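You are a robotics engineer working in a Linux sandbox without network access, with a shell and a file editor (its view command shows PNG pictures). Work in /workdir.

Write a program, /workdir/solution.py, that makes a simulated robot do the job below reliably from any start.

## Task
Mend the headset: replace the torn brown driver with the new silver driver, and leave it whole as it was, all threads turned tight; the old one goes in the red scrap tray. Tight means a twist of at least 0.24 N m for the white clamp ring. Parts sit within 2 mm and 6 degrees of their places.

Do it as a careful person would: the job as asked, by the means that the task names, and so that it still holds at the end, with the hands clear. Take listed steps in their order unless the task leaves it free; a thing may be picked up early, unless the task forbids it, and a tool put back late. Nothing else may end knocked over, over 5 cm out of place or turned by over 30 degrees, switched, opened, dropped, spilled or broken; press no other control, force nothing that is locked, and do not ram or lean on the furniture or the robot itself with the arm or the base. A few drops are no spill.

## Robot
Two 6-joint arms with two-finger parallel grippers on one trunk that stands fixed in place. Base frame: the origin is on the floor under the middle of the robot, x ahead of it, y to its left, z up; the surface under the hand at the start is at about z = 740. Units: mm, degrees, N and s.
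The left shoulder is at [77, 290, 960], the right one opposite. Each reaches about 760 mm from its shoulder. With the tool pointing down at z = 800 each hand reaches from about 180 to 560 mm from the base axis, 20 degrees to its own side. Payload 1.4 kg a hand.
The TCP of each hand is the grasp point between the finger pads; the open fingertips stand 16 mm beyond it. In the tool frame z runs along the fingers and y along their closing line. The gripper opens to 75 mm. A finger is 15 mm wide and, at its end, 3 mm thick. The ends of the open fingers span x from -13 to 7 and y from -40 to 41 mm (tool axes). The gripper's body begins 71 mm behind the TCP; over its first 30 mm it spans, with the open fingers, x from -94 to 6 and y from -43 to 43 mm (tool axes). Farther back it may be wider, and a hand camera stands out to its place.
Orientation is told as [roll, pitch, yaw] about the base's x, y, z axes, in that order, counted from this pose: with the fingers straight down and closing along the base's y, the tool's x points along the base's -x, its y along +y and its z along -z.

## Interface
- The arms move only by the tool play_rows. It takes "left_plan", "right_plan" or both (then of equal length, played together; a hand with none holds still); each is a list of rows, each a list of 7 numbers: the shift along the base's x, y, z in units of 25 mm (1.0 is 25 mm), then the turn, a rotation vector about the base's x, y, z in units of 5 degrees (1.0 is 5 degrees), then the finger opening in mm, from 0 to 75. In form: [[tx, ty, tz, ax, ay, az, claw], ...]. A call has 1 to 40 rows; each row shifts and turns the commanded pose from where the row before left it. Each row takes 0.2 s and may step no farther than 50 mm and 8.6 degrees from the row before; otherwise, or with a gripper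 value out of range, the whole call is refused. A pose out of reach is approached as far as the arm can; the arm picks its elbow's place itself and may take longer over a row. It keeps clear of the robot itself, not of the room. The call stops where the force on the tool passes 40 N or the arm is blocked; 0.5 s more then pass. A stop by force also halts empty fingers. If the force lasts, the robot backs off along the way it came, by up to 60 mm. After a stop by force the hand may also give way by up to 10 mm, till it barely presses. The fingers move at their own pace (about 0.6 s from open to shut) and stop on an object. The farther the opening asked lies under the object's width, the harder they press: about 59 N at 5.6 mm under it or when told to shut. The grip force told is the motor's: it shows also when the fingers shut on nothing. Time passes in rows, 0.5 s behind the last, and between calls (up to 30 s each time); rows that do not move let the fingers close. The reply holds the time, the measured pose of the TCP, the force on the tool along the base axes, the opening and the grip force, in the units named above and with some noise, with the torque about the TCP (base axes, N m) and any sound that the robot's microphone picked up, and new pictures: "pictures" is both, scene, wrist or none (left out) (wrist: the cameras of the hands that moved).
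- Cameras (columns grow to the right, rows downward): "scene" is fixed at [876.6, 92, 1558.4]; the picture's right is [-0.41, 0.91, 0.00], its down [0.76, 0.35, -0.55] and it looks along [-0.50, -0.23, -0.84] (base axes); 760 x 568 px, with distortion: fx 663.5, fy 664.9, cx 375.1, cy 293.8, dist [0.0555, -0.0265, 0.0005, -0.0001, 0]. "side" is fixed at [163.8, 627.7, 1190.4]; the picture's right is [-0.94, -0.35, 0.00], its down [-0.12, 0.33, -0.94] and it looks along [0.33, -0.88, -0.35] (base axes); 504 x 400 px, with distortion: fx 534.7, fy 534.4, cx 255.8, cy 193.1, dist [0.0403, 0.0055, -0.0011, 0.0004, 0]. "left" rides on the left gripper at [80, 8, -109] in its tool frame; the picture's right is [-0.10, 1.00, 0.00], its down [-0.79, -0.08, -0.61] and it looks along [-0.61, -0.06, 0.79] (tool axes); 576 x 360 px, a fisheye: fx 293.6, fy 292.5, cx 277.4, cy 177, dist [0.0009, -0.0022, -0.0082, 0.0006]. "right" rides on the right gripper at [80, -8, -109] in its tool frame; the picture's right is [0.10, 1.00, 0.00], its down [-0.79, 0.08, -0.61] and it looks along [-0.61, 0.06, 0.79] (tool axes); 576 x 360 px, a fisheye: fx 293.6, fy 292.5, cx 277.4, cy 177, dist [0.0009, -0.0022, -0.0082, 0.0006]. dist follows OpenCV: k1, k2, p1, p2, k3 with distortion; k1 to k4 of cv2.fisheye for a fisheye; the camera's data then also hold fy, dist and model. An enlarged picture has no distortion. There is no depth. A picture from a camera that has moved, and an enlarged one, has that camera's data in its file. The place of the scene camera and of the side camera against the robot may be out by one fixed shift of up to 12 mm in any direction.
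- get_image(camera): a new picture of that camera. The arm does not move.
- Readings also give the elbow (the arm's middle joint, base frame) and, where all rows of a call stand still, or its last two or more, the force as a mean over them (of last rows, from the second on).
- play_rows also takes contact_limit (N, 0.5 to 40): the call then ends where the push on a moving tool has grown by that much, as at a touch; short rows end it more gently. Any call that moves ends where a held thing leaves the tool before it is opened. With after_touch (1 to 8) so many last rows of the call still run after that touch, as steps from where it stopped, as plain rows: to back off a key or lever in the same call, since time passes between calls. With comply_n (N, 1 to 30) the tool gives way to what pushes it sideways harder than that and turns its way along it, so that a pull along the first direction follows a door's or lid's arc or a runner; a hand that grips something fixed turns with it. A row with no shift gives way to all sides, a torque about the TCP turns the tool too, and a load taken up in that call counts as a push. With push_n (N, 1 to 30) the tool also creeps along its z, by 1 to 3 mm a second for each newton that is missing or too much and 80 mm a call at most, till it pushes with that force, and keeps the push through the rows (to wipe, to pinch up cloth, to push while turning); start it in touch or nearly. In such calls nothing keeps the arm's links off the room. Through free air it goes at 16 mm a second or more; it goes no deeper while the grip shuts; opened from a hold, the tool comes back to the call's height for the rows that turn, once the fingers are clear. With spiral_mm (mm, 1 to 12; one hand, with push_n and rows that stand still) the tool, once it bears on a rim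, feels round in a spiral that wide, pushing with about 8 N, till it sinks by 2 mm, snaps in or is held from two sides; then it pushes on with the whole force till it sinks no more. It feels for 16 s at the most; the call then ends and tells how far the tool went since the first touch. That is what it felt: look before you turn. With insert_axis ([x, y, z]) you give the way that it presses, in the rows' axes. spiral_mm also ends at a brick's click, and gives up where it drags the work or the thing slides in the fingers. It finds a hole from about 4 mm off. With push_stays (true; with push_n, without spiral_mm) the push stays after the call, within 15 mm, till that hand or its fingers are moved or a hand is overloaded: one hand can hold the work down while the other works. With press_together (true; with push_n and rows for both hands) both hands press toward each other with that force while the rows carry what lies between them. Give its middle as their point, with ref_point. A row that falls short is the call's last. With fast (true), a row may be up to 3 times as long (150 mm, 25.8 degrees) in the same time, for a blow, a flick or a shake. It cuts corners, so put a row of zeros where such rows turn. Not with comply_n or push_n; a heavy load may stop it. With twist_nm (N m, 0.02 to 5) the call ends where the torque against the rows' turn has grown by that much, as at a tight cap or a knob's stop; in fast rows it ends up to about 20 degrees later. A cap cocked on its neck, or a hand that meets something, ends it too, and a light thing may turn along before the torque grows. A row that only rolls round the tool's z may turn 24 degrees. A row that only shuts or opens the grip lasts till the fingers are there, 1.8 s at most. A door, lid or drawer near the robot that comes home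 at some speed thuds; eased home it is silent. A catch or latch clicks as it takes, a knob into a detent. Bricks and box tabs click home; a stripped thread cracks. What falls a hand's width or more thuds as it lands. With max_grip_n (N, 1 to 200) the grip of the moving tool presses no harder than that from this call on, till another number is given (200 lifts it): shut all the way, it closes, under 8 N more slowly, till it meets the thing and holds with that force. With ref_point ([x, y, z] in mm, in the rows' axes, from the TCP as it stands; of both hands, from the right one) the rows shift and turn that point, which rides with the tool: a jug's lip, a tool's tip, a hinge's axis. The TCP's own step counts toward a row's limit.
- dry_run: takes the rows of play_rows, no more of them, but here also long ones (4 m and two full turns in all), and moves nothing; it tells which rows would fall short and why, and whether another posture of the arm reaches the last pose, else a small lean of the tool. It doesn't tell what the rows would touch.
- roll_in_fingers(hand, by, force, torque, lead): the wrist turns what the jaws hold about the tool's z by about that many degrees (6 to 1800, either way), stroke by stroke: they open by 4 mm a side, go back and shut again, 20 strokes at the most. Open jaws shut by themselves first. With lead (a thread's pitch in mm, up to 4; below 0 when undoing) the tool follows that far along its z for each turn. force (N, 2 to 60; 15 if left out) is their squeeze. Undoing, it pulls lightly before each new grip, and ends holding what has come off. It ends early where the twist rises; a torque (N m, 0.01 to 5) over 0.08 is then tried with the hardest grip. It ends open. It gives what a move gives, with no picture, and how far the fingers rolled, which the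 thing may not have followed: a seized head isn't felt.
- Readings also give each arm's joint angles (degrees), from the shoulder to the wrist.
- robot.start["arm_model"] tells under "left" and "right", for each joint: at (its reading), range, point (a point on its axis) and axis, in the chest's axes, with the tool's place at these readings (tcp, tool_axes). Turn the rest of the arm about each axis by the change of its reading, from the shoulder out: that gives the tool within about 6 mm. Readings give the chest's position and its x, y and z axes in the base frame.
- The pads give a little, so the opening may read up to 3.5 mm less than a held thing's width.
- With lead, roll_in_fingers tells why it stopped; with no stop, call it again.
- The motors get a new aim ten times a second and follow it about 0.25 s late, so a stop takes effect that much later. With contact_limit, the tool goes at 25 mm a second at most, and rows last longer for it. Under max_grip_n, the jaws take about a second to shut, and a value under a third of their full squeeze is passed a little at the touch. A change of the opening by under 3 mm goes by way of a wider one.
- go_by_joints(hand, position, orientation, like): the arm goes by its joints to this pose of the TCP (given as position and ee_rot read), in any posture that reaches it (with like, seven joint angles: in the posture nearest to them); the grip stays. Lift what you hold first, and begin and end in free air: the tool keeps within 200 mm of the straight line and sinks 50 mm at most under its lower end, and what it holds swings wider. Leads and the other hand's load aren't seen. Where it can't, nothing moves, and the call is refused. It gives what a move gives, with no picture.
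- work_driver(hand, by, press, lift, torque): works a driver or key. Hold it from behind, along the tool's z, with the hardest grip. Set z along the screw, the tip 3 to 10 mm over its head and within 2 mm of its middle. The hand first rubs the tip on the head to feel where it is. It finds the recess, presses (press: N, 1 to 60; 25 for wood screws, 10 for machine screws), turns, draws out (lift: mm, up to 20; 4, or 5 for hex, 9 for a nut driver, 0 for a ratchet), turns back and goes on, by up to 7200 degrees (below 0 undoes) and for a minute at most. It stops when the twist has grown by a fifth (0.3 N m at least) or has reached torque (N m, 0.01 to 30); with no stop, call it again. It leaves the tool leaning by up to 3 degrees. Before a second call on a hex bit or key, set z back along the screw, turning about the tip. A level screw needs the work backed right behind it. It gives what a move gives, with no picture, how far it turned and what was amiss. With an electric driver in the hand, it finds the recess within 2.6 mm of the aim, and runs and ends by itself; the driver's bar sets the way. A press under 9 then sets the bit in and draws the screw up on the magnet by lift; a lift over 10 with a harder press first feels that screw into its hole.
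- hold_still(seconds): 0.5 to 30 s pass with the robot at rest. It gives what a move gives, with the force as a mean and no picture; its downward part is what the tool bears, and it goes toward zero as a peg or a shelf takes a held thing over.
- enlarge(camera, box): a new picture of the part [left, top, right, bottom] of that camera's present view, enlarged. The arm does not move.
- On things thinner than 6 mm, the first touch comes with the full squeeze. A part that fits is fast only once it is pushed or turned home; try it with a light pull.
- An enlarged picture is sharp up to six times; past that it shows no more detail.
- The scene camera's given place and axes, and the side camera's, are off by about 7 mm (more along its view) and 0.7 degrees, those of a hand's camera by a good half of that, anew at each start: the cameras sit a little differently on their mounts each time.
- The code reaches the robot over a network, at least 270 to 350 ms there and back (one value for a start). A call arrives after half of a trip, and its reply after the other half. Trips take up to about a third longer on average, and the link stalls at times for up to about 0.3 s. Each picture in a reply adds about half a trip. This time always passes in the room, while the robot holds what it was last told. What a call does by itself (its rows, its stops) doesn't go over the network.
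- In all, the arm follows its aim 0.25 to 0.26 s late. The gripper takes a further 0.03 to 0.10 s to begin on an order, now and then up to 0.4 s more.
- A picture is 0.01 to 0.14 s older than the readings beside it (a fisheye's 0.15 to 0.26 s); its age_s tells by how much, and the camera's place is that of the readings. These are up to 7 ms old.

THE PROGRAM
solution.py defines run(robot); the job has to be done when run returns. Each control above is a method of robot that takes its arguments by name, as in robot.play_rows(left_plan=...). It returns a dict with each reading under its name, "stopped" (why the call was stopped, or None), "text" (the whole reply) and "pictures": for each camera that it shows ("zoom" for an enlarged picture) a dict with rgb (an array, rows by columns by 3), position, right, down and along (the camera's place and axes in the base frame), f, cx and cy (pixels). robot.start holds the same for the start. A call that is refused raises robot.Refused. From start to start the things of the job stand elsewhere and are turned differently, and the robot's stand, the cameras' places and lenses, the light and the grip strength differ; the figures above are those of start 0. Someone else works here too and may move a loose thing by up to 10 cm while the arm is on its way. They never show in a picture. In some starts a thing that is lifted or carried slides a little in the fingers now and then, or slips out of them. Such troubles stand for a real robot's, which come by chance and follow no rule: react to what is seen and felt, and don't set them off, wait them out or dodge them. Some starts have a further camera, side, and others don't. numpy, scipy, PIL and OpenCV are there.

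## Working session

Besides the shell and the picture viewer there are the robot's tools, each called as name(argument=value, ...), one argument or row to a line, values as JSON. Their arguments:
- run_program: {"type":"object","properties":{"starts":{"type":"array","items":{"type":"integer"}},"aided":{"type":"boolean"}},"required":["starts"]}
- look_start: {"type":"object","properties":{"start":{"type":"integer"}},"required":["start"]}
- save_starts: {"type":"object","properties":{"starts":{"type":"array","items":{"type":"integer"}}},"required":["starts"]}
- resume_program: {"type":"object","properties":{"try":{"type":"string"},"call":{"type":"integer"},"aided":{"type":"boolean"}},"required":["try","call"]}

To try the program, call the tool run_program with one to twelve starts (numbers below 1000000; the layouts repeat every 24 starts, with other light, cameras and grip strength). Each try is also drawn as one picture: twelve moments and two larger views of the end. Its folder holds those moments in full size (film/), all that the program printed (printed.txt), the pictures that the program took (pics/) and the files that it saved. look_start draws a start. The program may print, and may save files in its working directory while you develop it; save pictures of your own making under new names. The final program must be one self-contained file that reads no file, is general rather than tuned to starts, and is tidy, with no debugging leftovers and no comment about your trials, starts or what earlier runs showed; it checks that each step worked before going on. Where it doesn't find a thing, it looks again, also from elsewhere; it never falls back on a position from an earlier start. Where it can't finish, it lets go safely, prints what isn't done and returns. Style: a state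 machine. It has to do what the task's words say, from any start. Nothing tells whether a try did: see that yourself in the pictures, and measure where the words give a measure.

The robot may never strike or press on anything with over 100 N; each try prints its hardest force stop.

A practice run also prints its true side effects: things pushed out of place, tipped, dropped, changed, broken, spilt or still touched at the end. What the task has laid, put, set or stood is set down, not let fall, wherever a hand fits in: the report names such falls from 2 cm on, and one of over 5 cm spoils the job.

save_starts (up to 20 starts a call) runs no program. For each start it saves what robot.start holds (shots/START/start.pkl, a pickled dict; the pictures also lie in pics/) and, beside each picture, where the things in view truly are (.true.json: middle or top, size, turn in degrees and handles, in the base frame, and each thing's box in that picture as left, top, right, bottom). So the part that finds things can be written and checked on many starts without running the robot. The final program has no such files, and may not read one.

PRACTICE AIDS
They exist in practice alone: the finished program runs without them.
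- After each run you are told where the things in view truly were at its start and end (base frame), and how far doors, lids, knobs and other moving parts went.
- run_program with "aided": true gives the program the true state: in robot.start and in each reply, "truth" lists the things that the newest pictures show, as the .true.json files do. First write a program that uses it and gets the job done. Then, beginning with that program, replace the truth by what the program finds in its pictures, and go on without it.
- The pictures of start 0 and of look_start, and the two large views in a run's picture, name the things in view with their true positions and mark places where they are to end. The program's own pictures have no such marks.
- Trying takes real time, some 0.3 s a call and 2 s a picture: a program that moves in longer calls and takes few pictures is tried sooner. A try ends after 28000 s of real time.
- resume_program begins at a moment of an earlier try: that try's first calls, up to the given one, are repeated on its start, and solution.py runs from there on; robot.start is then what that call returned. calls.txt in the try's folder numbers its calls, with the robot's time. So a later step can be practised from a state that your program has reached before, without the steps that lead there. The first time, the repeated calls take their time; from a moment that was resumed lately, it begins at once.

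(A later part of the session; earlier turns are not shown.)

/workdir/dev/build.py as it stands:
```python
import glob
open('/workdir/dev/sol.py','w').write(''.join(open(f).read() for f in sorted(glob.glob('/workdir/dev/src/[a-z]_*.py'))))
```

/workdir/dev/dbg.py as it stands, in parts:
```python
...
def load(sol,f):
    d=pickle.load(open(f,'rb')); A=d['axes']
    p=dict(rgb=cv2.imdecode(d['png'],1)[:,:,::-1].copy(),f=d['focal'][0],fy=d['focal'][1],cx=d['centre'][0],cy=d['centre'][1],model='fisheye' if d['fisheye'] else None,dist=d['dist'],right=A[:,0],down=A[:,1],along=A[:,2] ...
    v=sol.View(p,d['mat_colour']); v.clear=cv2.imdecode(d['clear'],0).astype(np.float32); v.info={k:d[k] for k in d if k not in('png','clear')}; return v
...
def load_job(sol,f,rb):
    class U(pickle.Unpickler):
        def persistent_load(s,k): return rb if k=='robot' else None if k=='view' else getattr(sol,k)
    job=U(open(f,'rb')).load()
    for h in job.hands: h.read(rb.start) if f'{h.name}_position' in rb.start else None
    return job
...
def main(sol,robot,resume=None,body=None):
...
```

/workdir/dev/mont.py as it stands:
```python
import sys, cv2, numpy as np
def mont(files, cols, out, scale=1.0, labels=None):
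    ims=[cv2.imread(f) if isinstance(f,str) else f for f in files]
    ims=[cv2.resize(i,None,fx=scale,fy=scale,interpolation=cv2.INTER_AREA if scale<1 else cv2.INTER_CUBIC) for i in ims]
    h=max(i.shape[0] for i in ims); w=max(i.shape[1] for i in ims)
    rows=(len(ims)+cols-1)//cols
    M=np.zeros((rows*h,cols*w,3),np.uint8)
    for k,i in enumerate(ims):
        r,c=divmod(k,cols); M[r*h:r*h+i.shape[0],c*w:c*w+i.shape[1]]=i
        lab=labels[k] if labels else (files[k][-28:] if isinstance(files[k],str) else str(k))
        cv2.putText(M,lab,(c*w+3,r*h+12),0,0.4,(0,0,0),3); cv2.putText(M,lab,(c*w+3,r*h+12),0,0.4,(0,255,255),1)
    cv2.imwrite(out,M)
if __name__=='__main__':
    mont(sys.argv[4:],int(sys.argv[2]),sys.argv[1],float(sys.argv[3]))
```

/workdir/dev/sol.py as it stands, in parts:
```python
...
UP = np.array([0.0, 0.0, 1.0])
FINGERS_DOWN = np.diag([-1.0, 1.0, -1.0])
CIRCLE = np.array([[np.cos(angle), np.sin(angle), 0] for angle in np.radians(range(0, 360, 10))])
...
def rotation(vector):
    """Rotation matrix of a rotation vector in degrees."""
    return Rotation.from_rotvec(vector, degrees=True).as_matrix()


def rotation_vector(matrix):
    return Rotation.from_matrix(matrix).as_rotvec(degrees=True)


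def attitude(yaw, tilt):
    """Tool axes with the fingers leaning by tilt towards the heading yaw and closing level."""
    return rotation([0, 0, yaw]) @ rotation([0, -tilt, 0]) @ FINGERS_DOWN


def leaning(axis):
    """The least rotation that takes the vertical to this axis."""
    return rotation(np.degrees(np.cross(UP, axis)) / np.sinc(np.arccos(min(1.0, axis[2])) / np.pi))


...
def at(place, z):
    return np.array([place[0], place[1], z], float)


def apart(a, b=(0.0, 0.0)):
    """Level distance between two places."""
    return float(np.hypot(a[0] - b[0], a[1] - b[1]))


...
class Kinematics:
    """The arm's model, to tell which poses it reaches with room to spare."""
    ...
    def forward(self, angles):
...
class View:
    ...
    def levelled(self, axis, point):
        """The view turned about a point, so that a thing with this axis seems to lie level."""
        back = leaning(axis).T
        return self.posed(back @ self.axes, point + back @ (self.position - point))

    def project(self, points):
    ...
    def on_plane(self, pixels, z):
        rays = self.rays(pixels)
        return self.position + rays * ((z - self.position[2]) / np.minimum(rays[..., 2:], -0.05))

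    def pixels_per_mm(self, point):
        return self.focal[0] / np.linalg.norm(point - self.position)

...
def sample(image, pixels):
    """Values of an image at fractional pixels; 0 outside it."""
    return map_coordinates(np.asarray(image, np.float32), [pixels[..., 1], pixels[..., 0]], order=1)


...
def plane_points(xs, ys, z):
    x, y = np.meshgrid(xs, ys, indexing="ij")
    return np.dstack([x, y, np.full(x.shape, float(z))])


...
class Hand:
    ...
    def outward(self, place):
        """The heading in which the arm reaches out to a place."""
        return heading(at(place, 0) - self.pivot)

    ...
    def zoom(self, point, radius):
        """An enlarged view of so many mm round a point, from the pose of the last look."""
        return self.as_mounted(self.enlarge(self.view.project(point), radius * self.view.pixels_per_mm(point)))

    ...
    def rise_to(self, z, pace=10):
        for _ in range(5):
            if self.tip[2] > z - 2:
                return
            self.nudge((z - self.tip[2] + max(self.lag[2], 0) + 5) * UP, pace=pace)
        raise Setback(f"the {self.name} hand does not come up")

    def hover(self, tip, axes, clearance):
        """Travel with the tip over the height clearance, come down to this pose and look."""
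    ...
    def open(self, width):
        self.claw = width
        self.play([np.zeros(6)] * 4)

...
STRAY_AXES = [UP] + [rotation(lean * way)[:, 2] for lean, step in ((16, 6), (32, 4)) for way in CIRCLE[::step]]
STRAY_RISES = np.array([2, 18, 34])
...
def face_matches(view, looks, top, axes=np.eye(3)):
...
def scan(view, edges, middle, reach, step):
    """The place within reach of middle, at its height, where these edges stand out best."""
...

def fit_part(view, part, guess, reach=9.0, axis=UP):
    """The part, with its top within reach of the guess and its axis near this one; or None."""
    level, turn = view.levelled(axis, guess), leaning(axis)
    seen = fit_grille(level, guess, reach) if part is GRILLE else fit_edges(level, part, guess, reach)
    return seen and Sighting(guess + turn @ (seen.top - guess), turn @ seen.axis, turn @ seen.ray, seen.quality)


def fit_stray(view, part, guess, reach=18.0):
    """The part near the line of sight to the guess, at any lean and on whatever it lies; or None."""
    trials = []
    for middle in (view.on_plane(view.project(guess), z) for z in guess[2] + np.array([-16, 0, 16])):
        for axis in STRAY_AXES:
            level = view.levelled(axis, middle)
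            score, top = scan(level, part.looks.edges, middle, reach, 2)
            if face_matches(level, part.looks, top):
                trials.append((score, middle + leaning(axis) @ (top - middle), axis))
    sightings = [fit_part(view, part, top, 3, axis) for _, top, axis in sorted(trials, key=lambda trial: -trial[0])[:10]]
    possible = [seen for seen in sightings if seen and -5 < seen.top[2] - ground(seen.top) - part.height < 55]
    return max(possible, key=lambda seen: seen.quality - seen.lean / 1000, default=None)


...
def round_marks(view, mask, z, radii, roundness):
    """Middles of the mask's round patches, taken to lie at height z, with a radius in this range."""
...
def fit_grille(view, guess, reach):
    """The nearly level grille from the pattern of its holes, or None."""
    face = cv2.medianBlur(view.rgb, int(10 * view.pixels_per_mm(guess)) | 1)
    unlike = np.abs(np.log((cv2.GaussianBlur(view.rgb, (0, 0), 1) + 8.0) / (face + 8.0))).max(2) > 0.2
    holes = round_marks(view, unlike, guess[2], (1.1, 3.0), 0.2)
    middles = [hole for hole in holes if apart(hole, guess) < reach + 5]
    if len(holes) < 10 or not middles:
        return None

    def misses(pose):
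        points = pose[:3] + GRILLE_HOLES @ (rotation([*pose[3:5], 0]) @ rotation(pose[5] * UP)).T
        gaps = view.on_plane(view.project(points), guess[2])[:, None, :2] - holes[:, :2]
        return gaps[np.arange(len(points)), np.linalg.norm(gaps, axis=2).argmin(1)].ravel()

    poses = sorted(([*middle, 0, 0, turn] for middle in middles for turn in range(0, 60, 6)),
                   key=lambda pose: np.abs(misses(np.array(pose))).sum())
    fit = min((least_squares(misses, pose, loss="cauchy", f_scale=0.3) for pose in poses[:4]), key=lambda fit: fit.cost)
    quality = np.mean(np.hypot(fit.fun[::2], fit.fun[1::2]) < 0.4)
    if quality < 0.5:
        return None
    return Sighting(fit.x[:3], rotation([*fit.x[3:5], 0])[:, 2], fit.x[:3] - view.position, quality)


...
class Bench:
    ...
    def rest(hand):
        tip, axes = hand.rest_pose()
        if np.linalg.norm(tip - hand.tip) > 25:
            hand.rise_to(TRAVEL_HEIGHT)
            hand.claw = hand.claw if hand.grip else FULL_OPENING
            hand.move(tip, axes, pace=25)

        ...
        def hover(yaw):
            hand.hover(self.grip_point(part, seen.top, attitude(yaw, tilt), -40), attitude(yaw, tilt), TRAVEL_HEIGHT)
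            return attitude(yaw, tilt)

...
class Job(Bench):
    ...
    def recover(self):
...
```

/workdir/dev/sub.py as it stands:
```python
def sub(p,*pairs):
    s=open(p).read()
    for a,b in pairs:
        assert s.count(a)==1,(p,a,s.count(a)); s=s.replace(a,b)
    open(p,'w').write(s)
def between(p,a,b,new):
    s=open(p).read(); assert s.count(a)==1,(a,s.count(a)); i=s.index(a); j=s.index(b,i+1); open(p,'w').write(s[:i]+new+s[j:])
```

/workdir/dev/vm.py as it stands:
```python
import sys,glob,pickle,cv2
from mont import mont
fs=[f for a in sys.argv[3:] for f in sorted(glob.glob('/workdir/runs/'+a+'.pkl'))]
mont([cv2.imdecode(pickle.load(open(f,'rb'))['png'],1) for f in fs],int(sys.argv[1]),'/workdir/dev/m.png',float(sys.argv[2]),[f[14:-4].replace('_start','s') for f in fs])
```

View /workdir/dev/m.png

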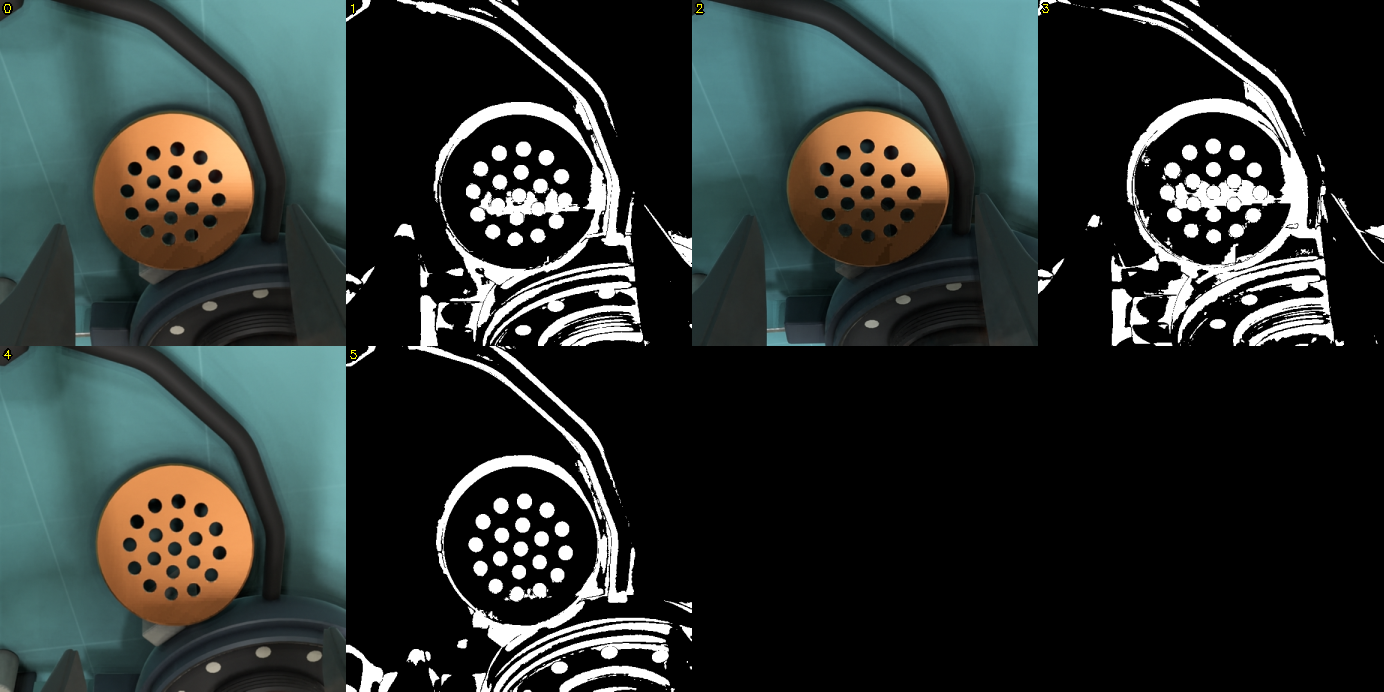

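```bash
cd /workdir/dev; cat > t_s.py <<'E'
import sol,dbg,sys,numpy as np,cv2,time
from sol import *
from mont import mont
part=getattr(sol,sys.argv[1]); c=np.array(eval(sys.argv[2]),float); ims=[]
for f in sys.argv[3:]:
    v=dbg.load(sol,f'/workdir/runs/{f}.pkl'); print(f)
    for z in part.height+STRAY_RISES:
        m=v.on_plane(v.project(c),z); s,top=scan(v,part.looks.edges,m,15,2.5)
        px=v.project(top+part.looks.face_radius*CIRCLE)
        print('  ',round(s,2),face_matches(v,part.looks,top),top,np.percentile(sample(v.warmth,px),[10,50,90])*10,np.percentile(sample(v.light,px),[10,50,90])*10)
    x,y=v.project(c).astype(int); im=cv2.copyMakeBorder(v.rgb[:,:,::-1],60,60,60,60,0)
    if 0<x<576 and 0<y<360: ims.append(cv2.resize(im[y:y+120,x:x+120],None,fx=3,fy=3))
mont(ims,4,'m.png',1,sys.argv[3:])
E
grep -n "cup \[" ../runs/045_start54/log.txt | tail -1; grep -h "look l" ../runs/045_start54/log.txt | sed -n '1,1p'; python3 t_s.py GRILLE '[45,150,14]' 045_start54/v0{922,934,940,942,948,964,966}w
```

```text
404:      cup [60.5 30.4  0.1]
    [5] look l  tip=[-216.2  340.2  250. ] rpy=[ 1.3  0.1 -1.2] jump=[31.5 17.9 -1.1] n=[191, 478] w=74.7
045_start54/v0922w
   0.48 False [ 66.  133.1   7.9] [1.  6.5 9.8] [-5.3  0.6  1.1]
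   0.46 False [ 50.3 138.2  23.9] [0.4 5.7 9.8] [-5.7  0.5  1.2]
   0.38 False [ 34.6 143.3  39.9] [0.1 4.1 9.4] [-5.9  0.4  1.1]
045_start54/v0934w
   0.4 False [ 63.9 137.2   7.9] [ 0.1  5.7 10.4] [-5.4  0.4  2.5]
   0.33 False [ 53.7 136.4  23.9] [-0.1  1.3 10.6] [-4.7  0.4  2.3]
   0.33 False [ 43.4 130.6  39.9] [-0.1  0.7 10.6] [-4.9  0.4  2.6]
045_start54/v0940w
   0.28 False [ 64.  135.    7.9] [ 0.7  8.  10.7] [-7.   0.5  2.8]
   0.21 False [ 53.4 142.5  23.9] [-0.1  1.1 10.6] [-7.6  0.1  2.5]
   0.26 False [ 35.3 135.   39.9] [-0.   3.8 10.7] [-8.5 -4.4  2.6]
045_start54/v0942w
   0.44 False [ 67.5 136.7   7.9] [0.  6.2 8.9] [-6.2 -1.5 -0.3]
   0.41 False [ 47.8 134.8  23.9] [-0.   3.7  8.8] [-6.1 -0.8 -0.2]
   0.37 False [ 28.2 135.4  39.9] [-0.   0.3  8.9] [-4.4 -0.7 -0.2]
045_start54/v0948w
   0.48 False [ 67.9 135.1   7.9] [0.1 6.5 9.1] [-4.5 -0.4  0.7]
   0.43 False [ 47.2 137.4  23.9] [-0.   5.3  9.2] [-4.5  0.4  0.7]
   0.38 False [ 26.4 139.6  39.9] [-0.1  2.   9.1] [-4.5  0.4  0.8]
045_start54/v0964w
   0.58 False [ 63.7 132.8   7.9] [ 4.1  9.3 10.7] [-5.7  1.5  3.1]
   0.5 False [ 54.  138.6  23.9] [ 0.9  7.9 11. ] [-6.   0.5  3.2]
   0.4 False [ 44.3 144.3  39.9] [-0.   5.3 10.6] [-6.5 -0.4  2.9]
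045_start54/v0966w
   0.53 False [ 67.5 133.3   7.9] [0.3 7.2 9.8] [-5.5  0.2  1.4]
   0.49 False [ 47.8 137.8  23.9] [0.1 5.7 9.5] [-5.8  0.3  1.2]
   0.39 False [ 28.2 142.3  39.9] [0.  3.8 8.5] [-6.8  0.3  1. ]
```

View /workdir/dev/m.png

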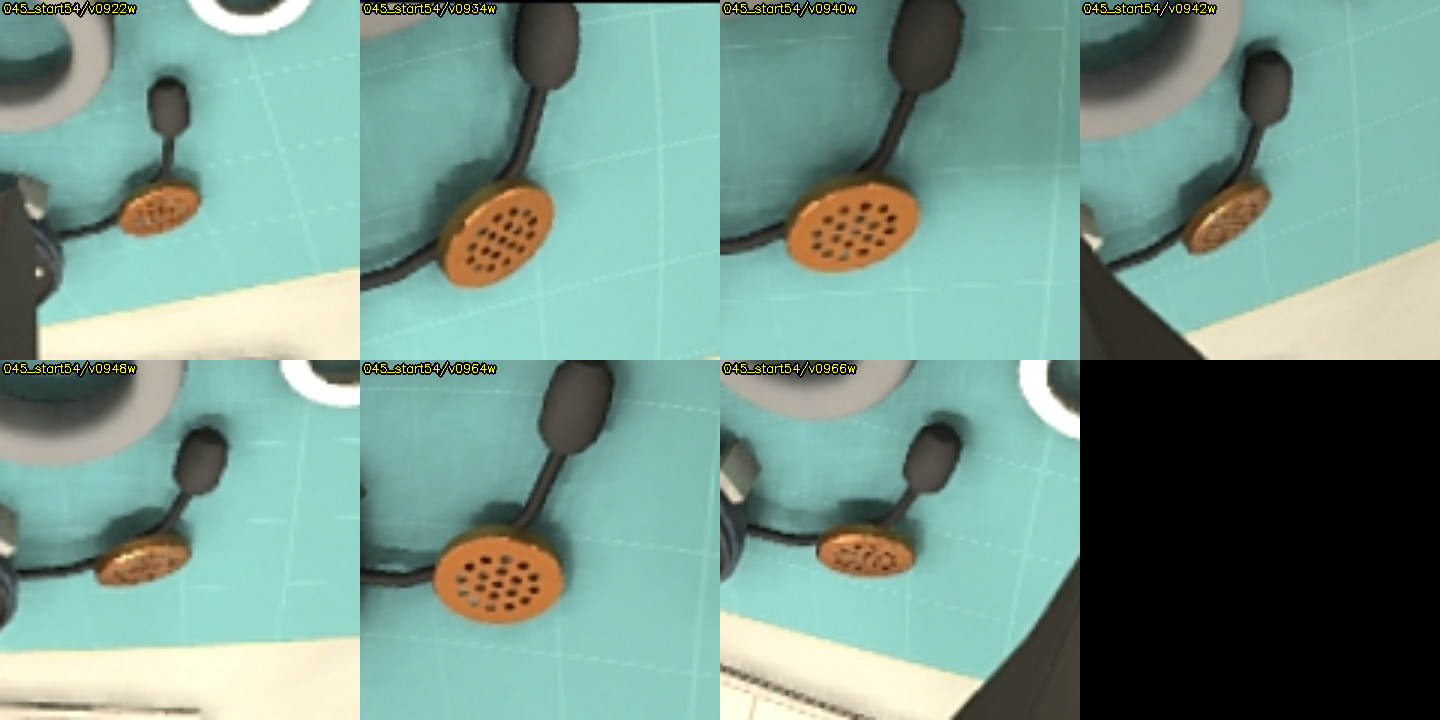

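```bash
cd /workdir/dev; rm -rf src_045; cp -r src src_045; cat > e1.py <<'E'
from sub import *
sub('src/c_parts.py',
('''    unlike = np.abs(np.log((cv2.GaussianBlur(view.rgb, (0, 0), 1) + 8.0) / (face + 8.0))).max(2) > 0.2
    holes = round_marks(view, unlike, guess[2], (1.1, 3.0), 0.2)
''','''    contrast = np.abs(np.log((cv2.GaussianBlur(view.rgb, (0, 0), 1) + 8.0) / (face + 8.0))).max(2)
    holes = []
    for least in (0.2, 0.4, 0.7):
        marks = round_marks(view, contrast > least, guess[2], (1.1, 3.0), 0.2)
        holes += [mark for mark in marks if all(apart(mark, hole) > 2.5 for hole in holes)]
    holes = np.array(holes)
'''),
('''def fit_part(view, part, guess, reach=9.0, axis=UP):''',
'''def likenesses(view, looks, middle, reach, step, axes):
    """For each of these axes, the best place near middle that has the right colour: (score, top, axis)."""
    for axis in axes:
        level = view.levelled(axis, middle)
        score, top = scan(level, looks.edges, middle, reach, step)
        if score > 0.25 and face_matches(level, looks, top):
            yield score, middle + leaning(axis) @ (top - middle), axis


def fit_part(view, part, guess, reach=9.0, axis=UP):'''))
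between('src/c_parts.py','''    trials = []
    for middle in (view.on_plane''','''    sightings = [fit_part(view, part, top, 3''','''    middles = [view.on_plane(view.project(guess), z) for z in guess[2] + np.array([-16, 0, 16])]
    trials = [trial for middle in middles for trial in likenesses(view, part.looks, middle, reach, 2, STRAY_AXES)]
''')
E
cat sub.py; python3 e1.py; python3 build.py; sed -n '/^def fit_stray/,/^def fit_edges/p' sol.py; python3 t_g.py 045_start65/v0346z 045_start61/v0442z
```

```text
def sub(p,*pairs):
    s=open(p).read()
    for a,b in pairs:
        assert s.count(a)==1,(p,a,s.count(a)); s=s.replace(a,b)
    open(p,'w').write(s)
def between(p,a,b,new):
    s=open(p).read(); assert s.count(a)==1,(a,s.count(a)); i=s.index(a); j=s.index(b,i+1); open(p,'w').write(s[:i]+new+s[j:])
def fit_stray(view, part, guess, reach=18.0):
    """The part near the line of sight to the guess, at any lean and on whatever it lies; or None."""
    middles = [view.on_plane(view.project(guess), z) for z in guess[2] + np.array([-16, 0, 16])]
    trials = [trial for middle in middles for trial in likenesses(view, part.looks, middle, reach, 2, STRAY_AXES)]
    sightings = [fit_part(view, part, top, 3, axis) for _, top, axis in sorted(trials, key=lambda trial: -trial[0])[:10]]
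    possible = [seen for seen in sightings if seen and -5 < seen.top[2] - ground(seen.top) - part.height < 55]
    return max(possible, key=lambda seen: seen.quality - seen.lean / 1000, default=None)


def fit_edges(view, part, guess, reach):
045_start65/v0346z [38.4 95.9 15.7]
1.0 True [38.4 95.9 15.7] [1.8 5.  8.5] (array([38.2, 96.2, 15.9]), 28, np.float64(1.0)) [ 8.7 11.9 12.2] [-2.7  2.   7.9]
1.0 True [36.4 95.8 15.3] [-1.8  5.   8.5] (array([38.2, 96.3, 15.9]), 28, np.float64(1.0)) [ 9.2 11.9 12.2] [-2.6  2.   7.9]
0.83 True [38.4 95.9 15.7] [0.  2.8 9.6] (array([38.2, 96.3, 15.9]), 28, np.float64(1.0)) [ 8.7 11.9 12.1] [-2.3  1.7  7.9]
0.68 True [38.4 95.9 15.7] [4.6 2.6 8.5] (array([38.2, 96.2, 15.9]), 28, np.float64(1.0)) [ 8.7 11.8 12.2] [-2.6  1.9  7.9]
0.64 True [38.4 95.9 15.7] [2.4 1.4 9.6] (array([38.2, 96.2, 15.9]), 28, np.float64(1.0)) [ 8.6 11.9 12.1] [-2.2  2.   7.9]
045_start61/v0442z [38.5 95.7 15.7]
1.0 True [38.5 95.7 15.7] [-1.8  5.   8.5] (array([38.4, 95.8, 15.7]), 28, np.float64(1.0)) [ 9.4 12.1 12.5] [-7.5 -2.8  6.8]
1.0 True [38.5 95.7 15.7] [1.8 5.  8.5] (array([38.4, 95.7, 15.7]), 28, np.float64(1.0)) [ 9.2 12.1 12.6] [-7.6 -2.2  6.8]
0.81 True [38.5 95.7 15.7] [0.  2.8 9.6] (array([38.4, 95.7, 15.7]), 28, np.float64(1.0)) [ 9.3 12.2 12.8] [-7.4 -2.5  6.8]
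0.68 False [ 43.7 110.6  29.9] [4.6 2.6 8.5] (array([38.4, 95.5, 15.5]), 28, np.float64(1.0)) [ 0.8 12.  12.8] [-13.1  -6.6   2.7]
0.68 True [38.5 95.7 15.7] [4.6 2.6 8.5] (array([38.4, 95.7, 15.7]), 28, np.float64(1.0)) [ 9.2 12.1 12.8] [-7.7 -2.2  6.8]
```

```bash
cd /workdir/dev; cat > t_ho.py <<'E'
import sol,pickle,glob,numpy as np
from sol import *
np.set_printoptions(precision=0,suppress=True,linewidth=200)
st=pickle.load(open(sorted(glob.glob('/workdir/shots/*/start.pkl'))[0],'rb'))
def ik(k,tcp,tool,angles=None):
    a=k.rest.copy() if angles is None else angles.copy()
    for _ in range(60):
        now,nt,J=k.forward(a); e=np.r_[tcp-now,3*rotation_vector(tool@nt.T)]
        if np.linalg.norm(e)<0.5: return a
        s=J.T@np.linalg.solve(J@J.T+0.03*np.eye(6),e); a+=s*min(1,20/np.abs(s).max()); a[2]=max(a[2],15)
for name,sg in (('left',1),('right',-1)):
    k=Kinematics(st,name); print(name,k.low-5,k.high+5,k.rest)
    for x,z in ((380,920),(450,920)):
      for roll in range(-180,180,30):
        tool=rotation([0,roll,0])@rotation([-90*sg,0,0])@FINGERS_DOWN
        a=ik(k,np.array([x,sg*14.,z]),tool)
        print(x,z,roll,'z',tool[:,2],'cam',tool[:,0]*10,a, a is not None and np.all((a>k.low)&(a<k.high)))
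E
python3 t_ho.py
```

```text
left [-148.  -88.    2.  -88.    2. -118.] [173. 118. 175.  88. 178. 118.] [29. 12. 91. 76. 90. 29.]
380 920 -180 z [ 0. -1.  0.] cam [10.  0. -0.] [ 23.  38. 146. -94.  23. -90.] False
380 920 -150 z [ 0. -1.  0.] cam [ 9.  0. -5.] [ 23.  32. 145. -87.  23. -60.] False
380 920 -120 z [ 0. -1.  0.] cam [ 5.  0. -9.] [ 22.  29. 142. -81.  22. -30.] True
380 920 -90 z [ 0. -1. -0.] cam [ -0.   0. -10.] [ 21.  30. 136. -76.  21.  -0.] True
380 920 -60 z [ 0. -1. -0.] cam [-5.  0. -9.] [ 19.  34. 131. -75.  19.  30.] True
380 920 -30 z [ 0. -1. -0.] cam [-9.  0. -5.] [ 18.  39. 127. -76.  18.  60.] True
380 920 0 z [ 0. -1. -0.] cam [-10.   0.   0.] [ 18.  44. 125. -79.  18.  90.] True
380 920 30 z [-0. -1. -0.] cam [-9.  0.  5.] [ 18.  48. 125. -84.  18. 120.] False
380 920 60 z [-0. -1. -0.] cam [-5.  0.  9.] [ 19.  51. 128. -89.  19. 150.] False
380 920 90 z [-0. -1. -0.] cam [-0.  0. 10.] [ 20.  51. 133. -94.  20. 180.] False
380 920 120 z [-0. -1.  0.] cam [5. 0. 9.] [ 22.  49. 138. -97.  22. 210.] False
380 920 150 z [-0. -1.  0.] cam [9. 0. 5.] [ 23.  56. 104. 110. -23.  60.] False
450 920 -180 z [ 0. -1.  0.] cam [10.  0. -0.] [ 19.  43. 129. -82.  19. -90.] True
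450 920 -150 z [ 0. -1.  0.] cam [ 9.  0. -5.] [ 19.  38. 129. -77.  19. -60.] True
450 920 -120 z [ 0. -1.  0.] cam [ 5.  0. -9.] [ 18.  37. 125. -71.  18. -30.] True
450 920 -90 z [ 0. -1. -0.] cam [ -0.   0. -10.] [ 17.  38. 119. -67.  17.  -0.] True
450 920 -60 z [ 0. -1. -0.] cam [-5.  0. -9.] [ 16.  42. 113. -65.  16.  30.] True
450 920 -30 z [ 0. -1. -0.] cam [-9.  0. -5.] [ 16.  47. 108. -65.  16.  60.] True
450 920 0 z [ 0. -1. -0.] cam [-10.   0.   0.] [ 15.  52. 106. -68.  15.  90.] True
450 920 30 z [-0. -1. -0.] cam [-9.  0.  5.] [ 16.  55. 107. -72.  16. 120.] False
450 920 60 z [-0. -1. -0.] cam [-5.  0.  9.] [ 16.  56. 110. -77.  16. 150.] False
450 920 90 z [-0. -1. -0.] cam [-0.  0. 10.] [ 17.  56. 116. -81.  17. 180.] False
450 920 120 z [-0. -1.  0.] cam [5. 0. 9.] [ 18.  53. 122. -84.  18. 210.] False
450 920 150 z [-0. -1.  0.] cam [9. 0. 5.] [ 19.  66.  81. 124. -19.  60.] False
right [-148.  -88.    2.  -88.    2. -118.] [173. 118. 175.  88. 178. 118.] [31. 16. 81. 82. 89. 31.]
380 920 -180 z [0. 1. 0.] cam [10.  0. -0.] [ 23.  38. 146. -94.  23. -90.] False
380 920 -150 z [0. 1. 0.] cam [ 9.  0. -5.] [ 23.  32. 145. -87.  23. -60.] False
380 920 -120 z [0. 1. 0.] cam [ 5.  0. -9.] [ 22.  29. 142. -81.  22. -30.] True
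380 920 -90 z [ 0.  1. -0.] cam [ -0.   0. -10.] [ 20.  30. 136. -76.  20.  -0.] True
380 920 -60 z [ 0.  1. -0.] cam [-5.  0. -9.] [ 19.  34. 131. -75.  19.  30.] True
380 920 -30 z [ 0.  1. -0.] cam [-9.  0. -5.] [ 18.  39. 127. -76.  18.  60.] True
380 920 0 z [ 0.  1. -0.] cam [-10.   0.   0.] [ 18.  44. 125. -79.  18.  90.] True
380 920 30 z [-0.  1. -0.] cam [-9.  0.  5.] [ 18.  48. 125. -84.  18. 120.] False
380 920 60 z [-0.  1. -0.] cam [-5.  0.  9.] [ 19.  51. 128. -89.  19. 150.] False
380 920 90 z [-0.  1. -0.] cam [-0.  0. 10.] [ 20.  51. 133. -94.  20. 180.] False
380 920 120 z [-0.  1.  0.] cam [5. 0. 9.] [ 22.  49. 138. -97.  22. 210.] False
380 920 150 z [-0.  1.  0.] cam [9. 0. 5.] [ 23.  56. 104. 110. -23.  60.] False
450 920 -180 z [0. 1. 0.] cam [10.  0. -0.] [ 19.  43. 129. -82.  19. -90.] True
450 920 -150 z [0. 1. 0.] cam [ 9.  0. -5.] [ 19.  38. 129. -77.  19. -60.] True
450 920 -120 z [0. 1. 0.] cam [ 5.  0. -9.] [ 18.  37. 125. -71.  18. -30.] True
450 920 -90 z [ 0.  1. -0.] cam [ -0.   0. -10.] [ 17.  38. 119. -67.  17.  -0.] True
450 920 -60 z [ 0.  1. -0.] cam [-5.  0. -9.] [ 16.  42. 113. -65.  16.  30.] True
450 920 -30 z [ 0.  1. -0.] cam [-9.  0. -5.] [ 16.  47. 108. -65.  16.  60.] True
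450 920 0 z [ 0.  1. -0.] cam [-10.   0.   0.] [ 15.  52. 106. -67.  15.  90.] True
450 920 30 z [-0.  1. -0.] cam [-9.  0.  5.] [ 16.  55. 107. -72.  16. 120.] False
450 920 60 z [-0.  1. -0.] cam [-5.  0.  9.] [ 16.  56. 110. -77.  16. 150.] False
450 920 90 z [-0.  1. -0.] cam [-0.  0. 10.] [ 17.  56. 116. -81.  17. 180.] False
450 920 120 z [-0.  1.  0.] cam [5. 0. 9.] [ 18.  53. 122. -84.  18. 210.] False
450 920 150 z [-0.  1.  0.] cam [9. 0. 5.] [ 19.  66.  81. 124. -19.  60.] False
```

```bash
cd /workdir; ls runs/045_start49/job_* | sed -n '6,9p'; cat > solution.py <<'E'
import sys; sys.path.insert(0,'/workdir/dev')
import sol,dbg,numpy as np
from sol import at,attitude
def body(job):
    h=job.worker; job.lost[sol.OLD_DRIVER]=h.tip; h.grip=None; h.claw=54; h.rise_to(90)
    top=h.mat_axes.T@(np.array([430,56,768.])-h.mat_origin); print('top',top,h.mat_origin)
    for z,dy in ((120,0),(56,0),(56,60),(32,0)):
        h.hover(at(top,z),attitude(h.outward(top)+dy,12),60); h.zoom(top-4*sol.UP,42)
def run(robot): dbg.main(sol,robot,resume=('045_start49',339),body=body)
E
```

```text
runs/045_start49/job_0253_take_grille_off.pk
runs/045_start49/job_0304_take_old_driver_out.pk
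runs/045_start49/job_0339_recover.pk
runs/045_start49/job_0389_recover.pk
```

resume_program(
  try="045_start49",
  call=339,
  aided=true,
)

```text
start 49: the program ran to its end; ended at 524 s after 21 calls; force stops 0; side effects: none; picture: runs/046_start49/film.png
truly, at the start (base frame, mm): new silver driver middle [484.0, -186.0, 760.0], turned 64.0 degrees; copper grille middle [497.0, 95.0, 789.0], turned -90.0 degrees; white clamp ring middle [497.0, 95.0, 787.0], turned -90.0 degrees; grey ear pad middle [497.0, 95.0, 793.0], turned -90.0 degrees; torn brown driver middle [497.0, 95.0, 783.0], turned -90.0 degrees; scrap top [395.0, -215.0, 756.0], turned -90.0 degrees; red scrap tray middle [395.0, -215.0, 763.0], turned -90.0 degrees; teal work board middle [435.0, 65.0, 756.0], turned -90.0 degrees; one-ear headset middle [437.0, 98.0, 768.0], turned -90.0 degrees
truly, at the end (base frame, mm): new silver driver middle [484.0, -186.0, 760.0], turned 64.0 degrees; copper grille middle [494.0, 269.0, 755.0], turned -68.0 degrees; white clamp ring middle [381.0, 285.0, 760.0], turned 3.0 degrees; grey ear pad middle [357.0, 182.0, 767.0], turned -84.0 degrees; torn brown driver middle [440.0, 70.0, 764.0], turned -77.0 degrees; scrap top [395.0, -215.0, 756.0], turned -90.0 degrees; one-ear headset middle [438.0, 96.0, 768.0], turned -90.0 degrees; teal work board middle [435.0, 65.0, 756.0], turned -90.0 degrees; red scrap tray middle [395.0, -215.0, 763.0], turned -90.0 degrees; headset leaflet middle [728.0, 10.0, 873.0], turned -93.0 degrees
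top [ -7.8 -10.9  14.1] [437.7  66.9 753.9]
```

```bash
cd /workdir/dev; cat ../runs/046_start49/log.txt | cut -c1-150; python3 vm.py 4 0.6 '046_start49/v*[wz]'
```

```text
top [ -7.8 -10.9  14.1] [437.7  66.9 753.9]
    [344] look l  tip=[-11.2 -13.  113.1] rpy=[  0.1 -11.7 -34.3] jump=[-1.5 -1.5  0.3] n=[331] w=53.9
    [348] look l  tip=[ -7.  -13.5  56.4] rpy=[  0.1 -12.7 -34. ] jump=[0.2 0.3 0.5] n=[306] w=53.9
    [353] look l  tip=[ -4.2 -14.7  55. ] rpy=[ -1.2 -12.1  25.9] jump=[ 2.9 -0.3 -1. ] n=[360] w=53.9
    [359] look l  tip=[-6.3 -7.7 33. ] rpy=[  0.3 -12.1 -32.6] jump=[-1.7  2.3  0.5] n=[290] w=53.9
```

View /workdir/dev/m.png

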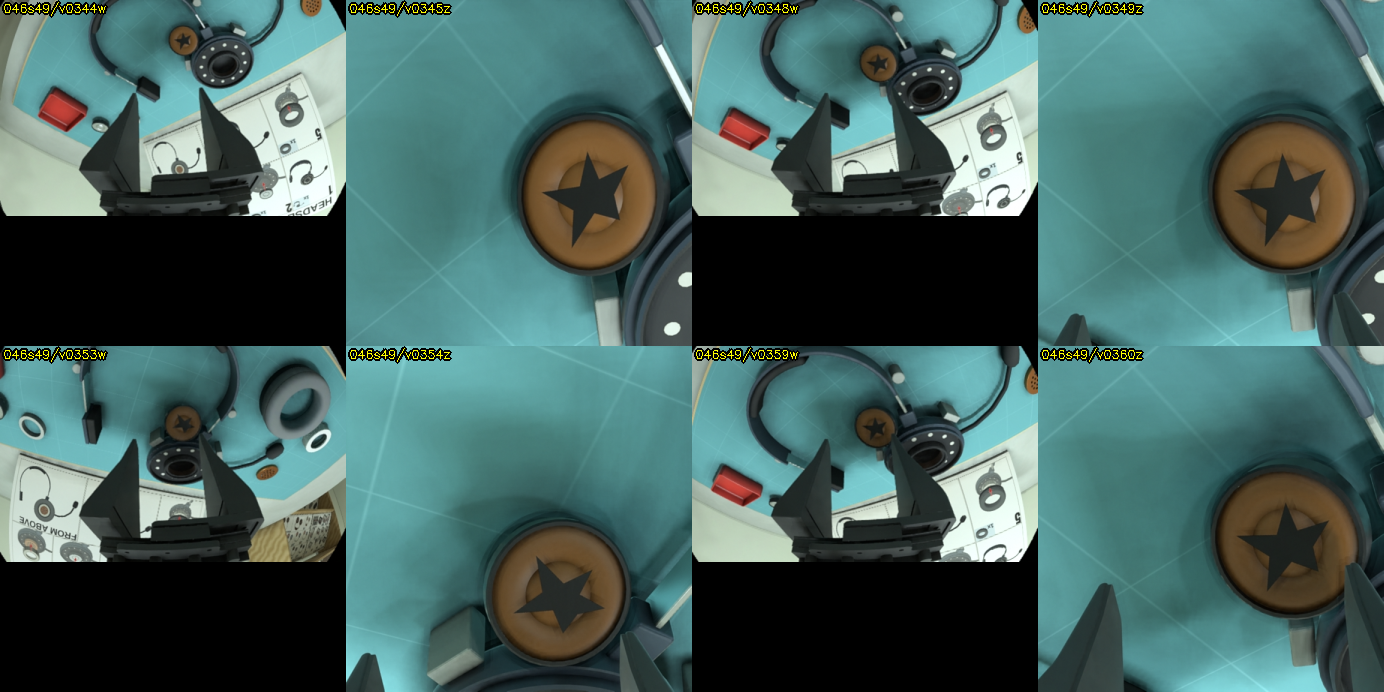

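```bash
cd /workdir/dev; cat > t_u.py <<'E'
import sol,dbg,sys,glob,numpy as np,cv2,pickle
from sol import *
from mont import mont
ims=[];names=[]
for run,first,b,o in (('045_start49',340,(430,56),(435,65)),('045_start59',390,(390,101),None),('045_start63',343,(402,-7),None)):
    class RB: start={}
    job=dbg.load_job(sol,sorted(glob.glob(f'/workdir/runs/{run}/job_*recover.pk'))[-1],RB()); h=job.worker
    c=at(h.mat_axes.T@(np.array([*b,768.])-h.mat_origin),16); print(run,c)
    vs=[]
    for f in sorted(glob.glob(f'/workdir/runs/{run}/v*.pkl')):
        if first<int(f[-9:-5])<first+60:
            v=dbg.load(sol,f); x,y=v.project(c); H,W=v.light.shape
            if 10<x<W-10 and 10<y<H-10 and sample(v.clear,v.project(c[None]))[0]>0.9: vs.append((v.pixels_per_mm(c),f,v))
    for p,f,v in sorted(vs,key=lambda e:-e[0])[:4]:
        g=c+plane_points(np.arange(-32,32,0.2),np.arange(-32,32,0.2),0); px=v.project(g).astype(np.float32)
        im=cv2.remap(v.rgb,px[...,0],px[...,1],cv2.INTER_CUBIC)[:,:,::-1]; im=(255*(im/255.)**0.6).astype(np.uint8)
        ims.append(im); names.append(f[18:-4]+f' {p:.1f}'); print(f,v.position-c)
mont(ims,4,'m.png',1,names)
E
python3 t_u.py
```

```text
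045_start49 [ -7.8 -10.9  16. ]
/workdir/runs/045_start49/v0355w.pkl [-109.8  120.1  228. ]
/workdir/runs/045_start49/v0374w.pkl [-99.8 202.8 228.7]
/workdir/runs/045_start49/v0352w.pkl [-211.7  142.1  227.8]
/workdir/runs/045_start49/v0399w.pkl [-212.2  141.9  228.7]
045_start59 [  3.2 -15.7  16. ]
/workdir/runs/045_start59/v0431z.pkl [-103.5 -342.9  228.2]
/workdir/runs/045_start59/v0409w.pkl [-92.7 101.3 232.1]
/workdir/runs/045_start59/v0422w.pkl [-110.   186.6  230.2]
/workdir/runs/045_start59/v0401w.pkl [-224.3  133.2  229.9]
045_start63 [-32.7 -20.7  16. ]
/workdir/runs/045_start63/v0357w.pkl [-93.2 158.5 234.7]
/workdir/runs/045_start63/v0402w.pkl [-93.5 160.6 233.9]
/workdir/runs/045_start63/v0365w.pkl [ -61.  -203.1  232.2]
/workdir/runs/045_start63/v0400w.pkl [-173.8  164.7  232.5]
```

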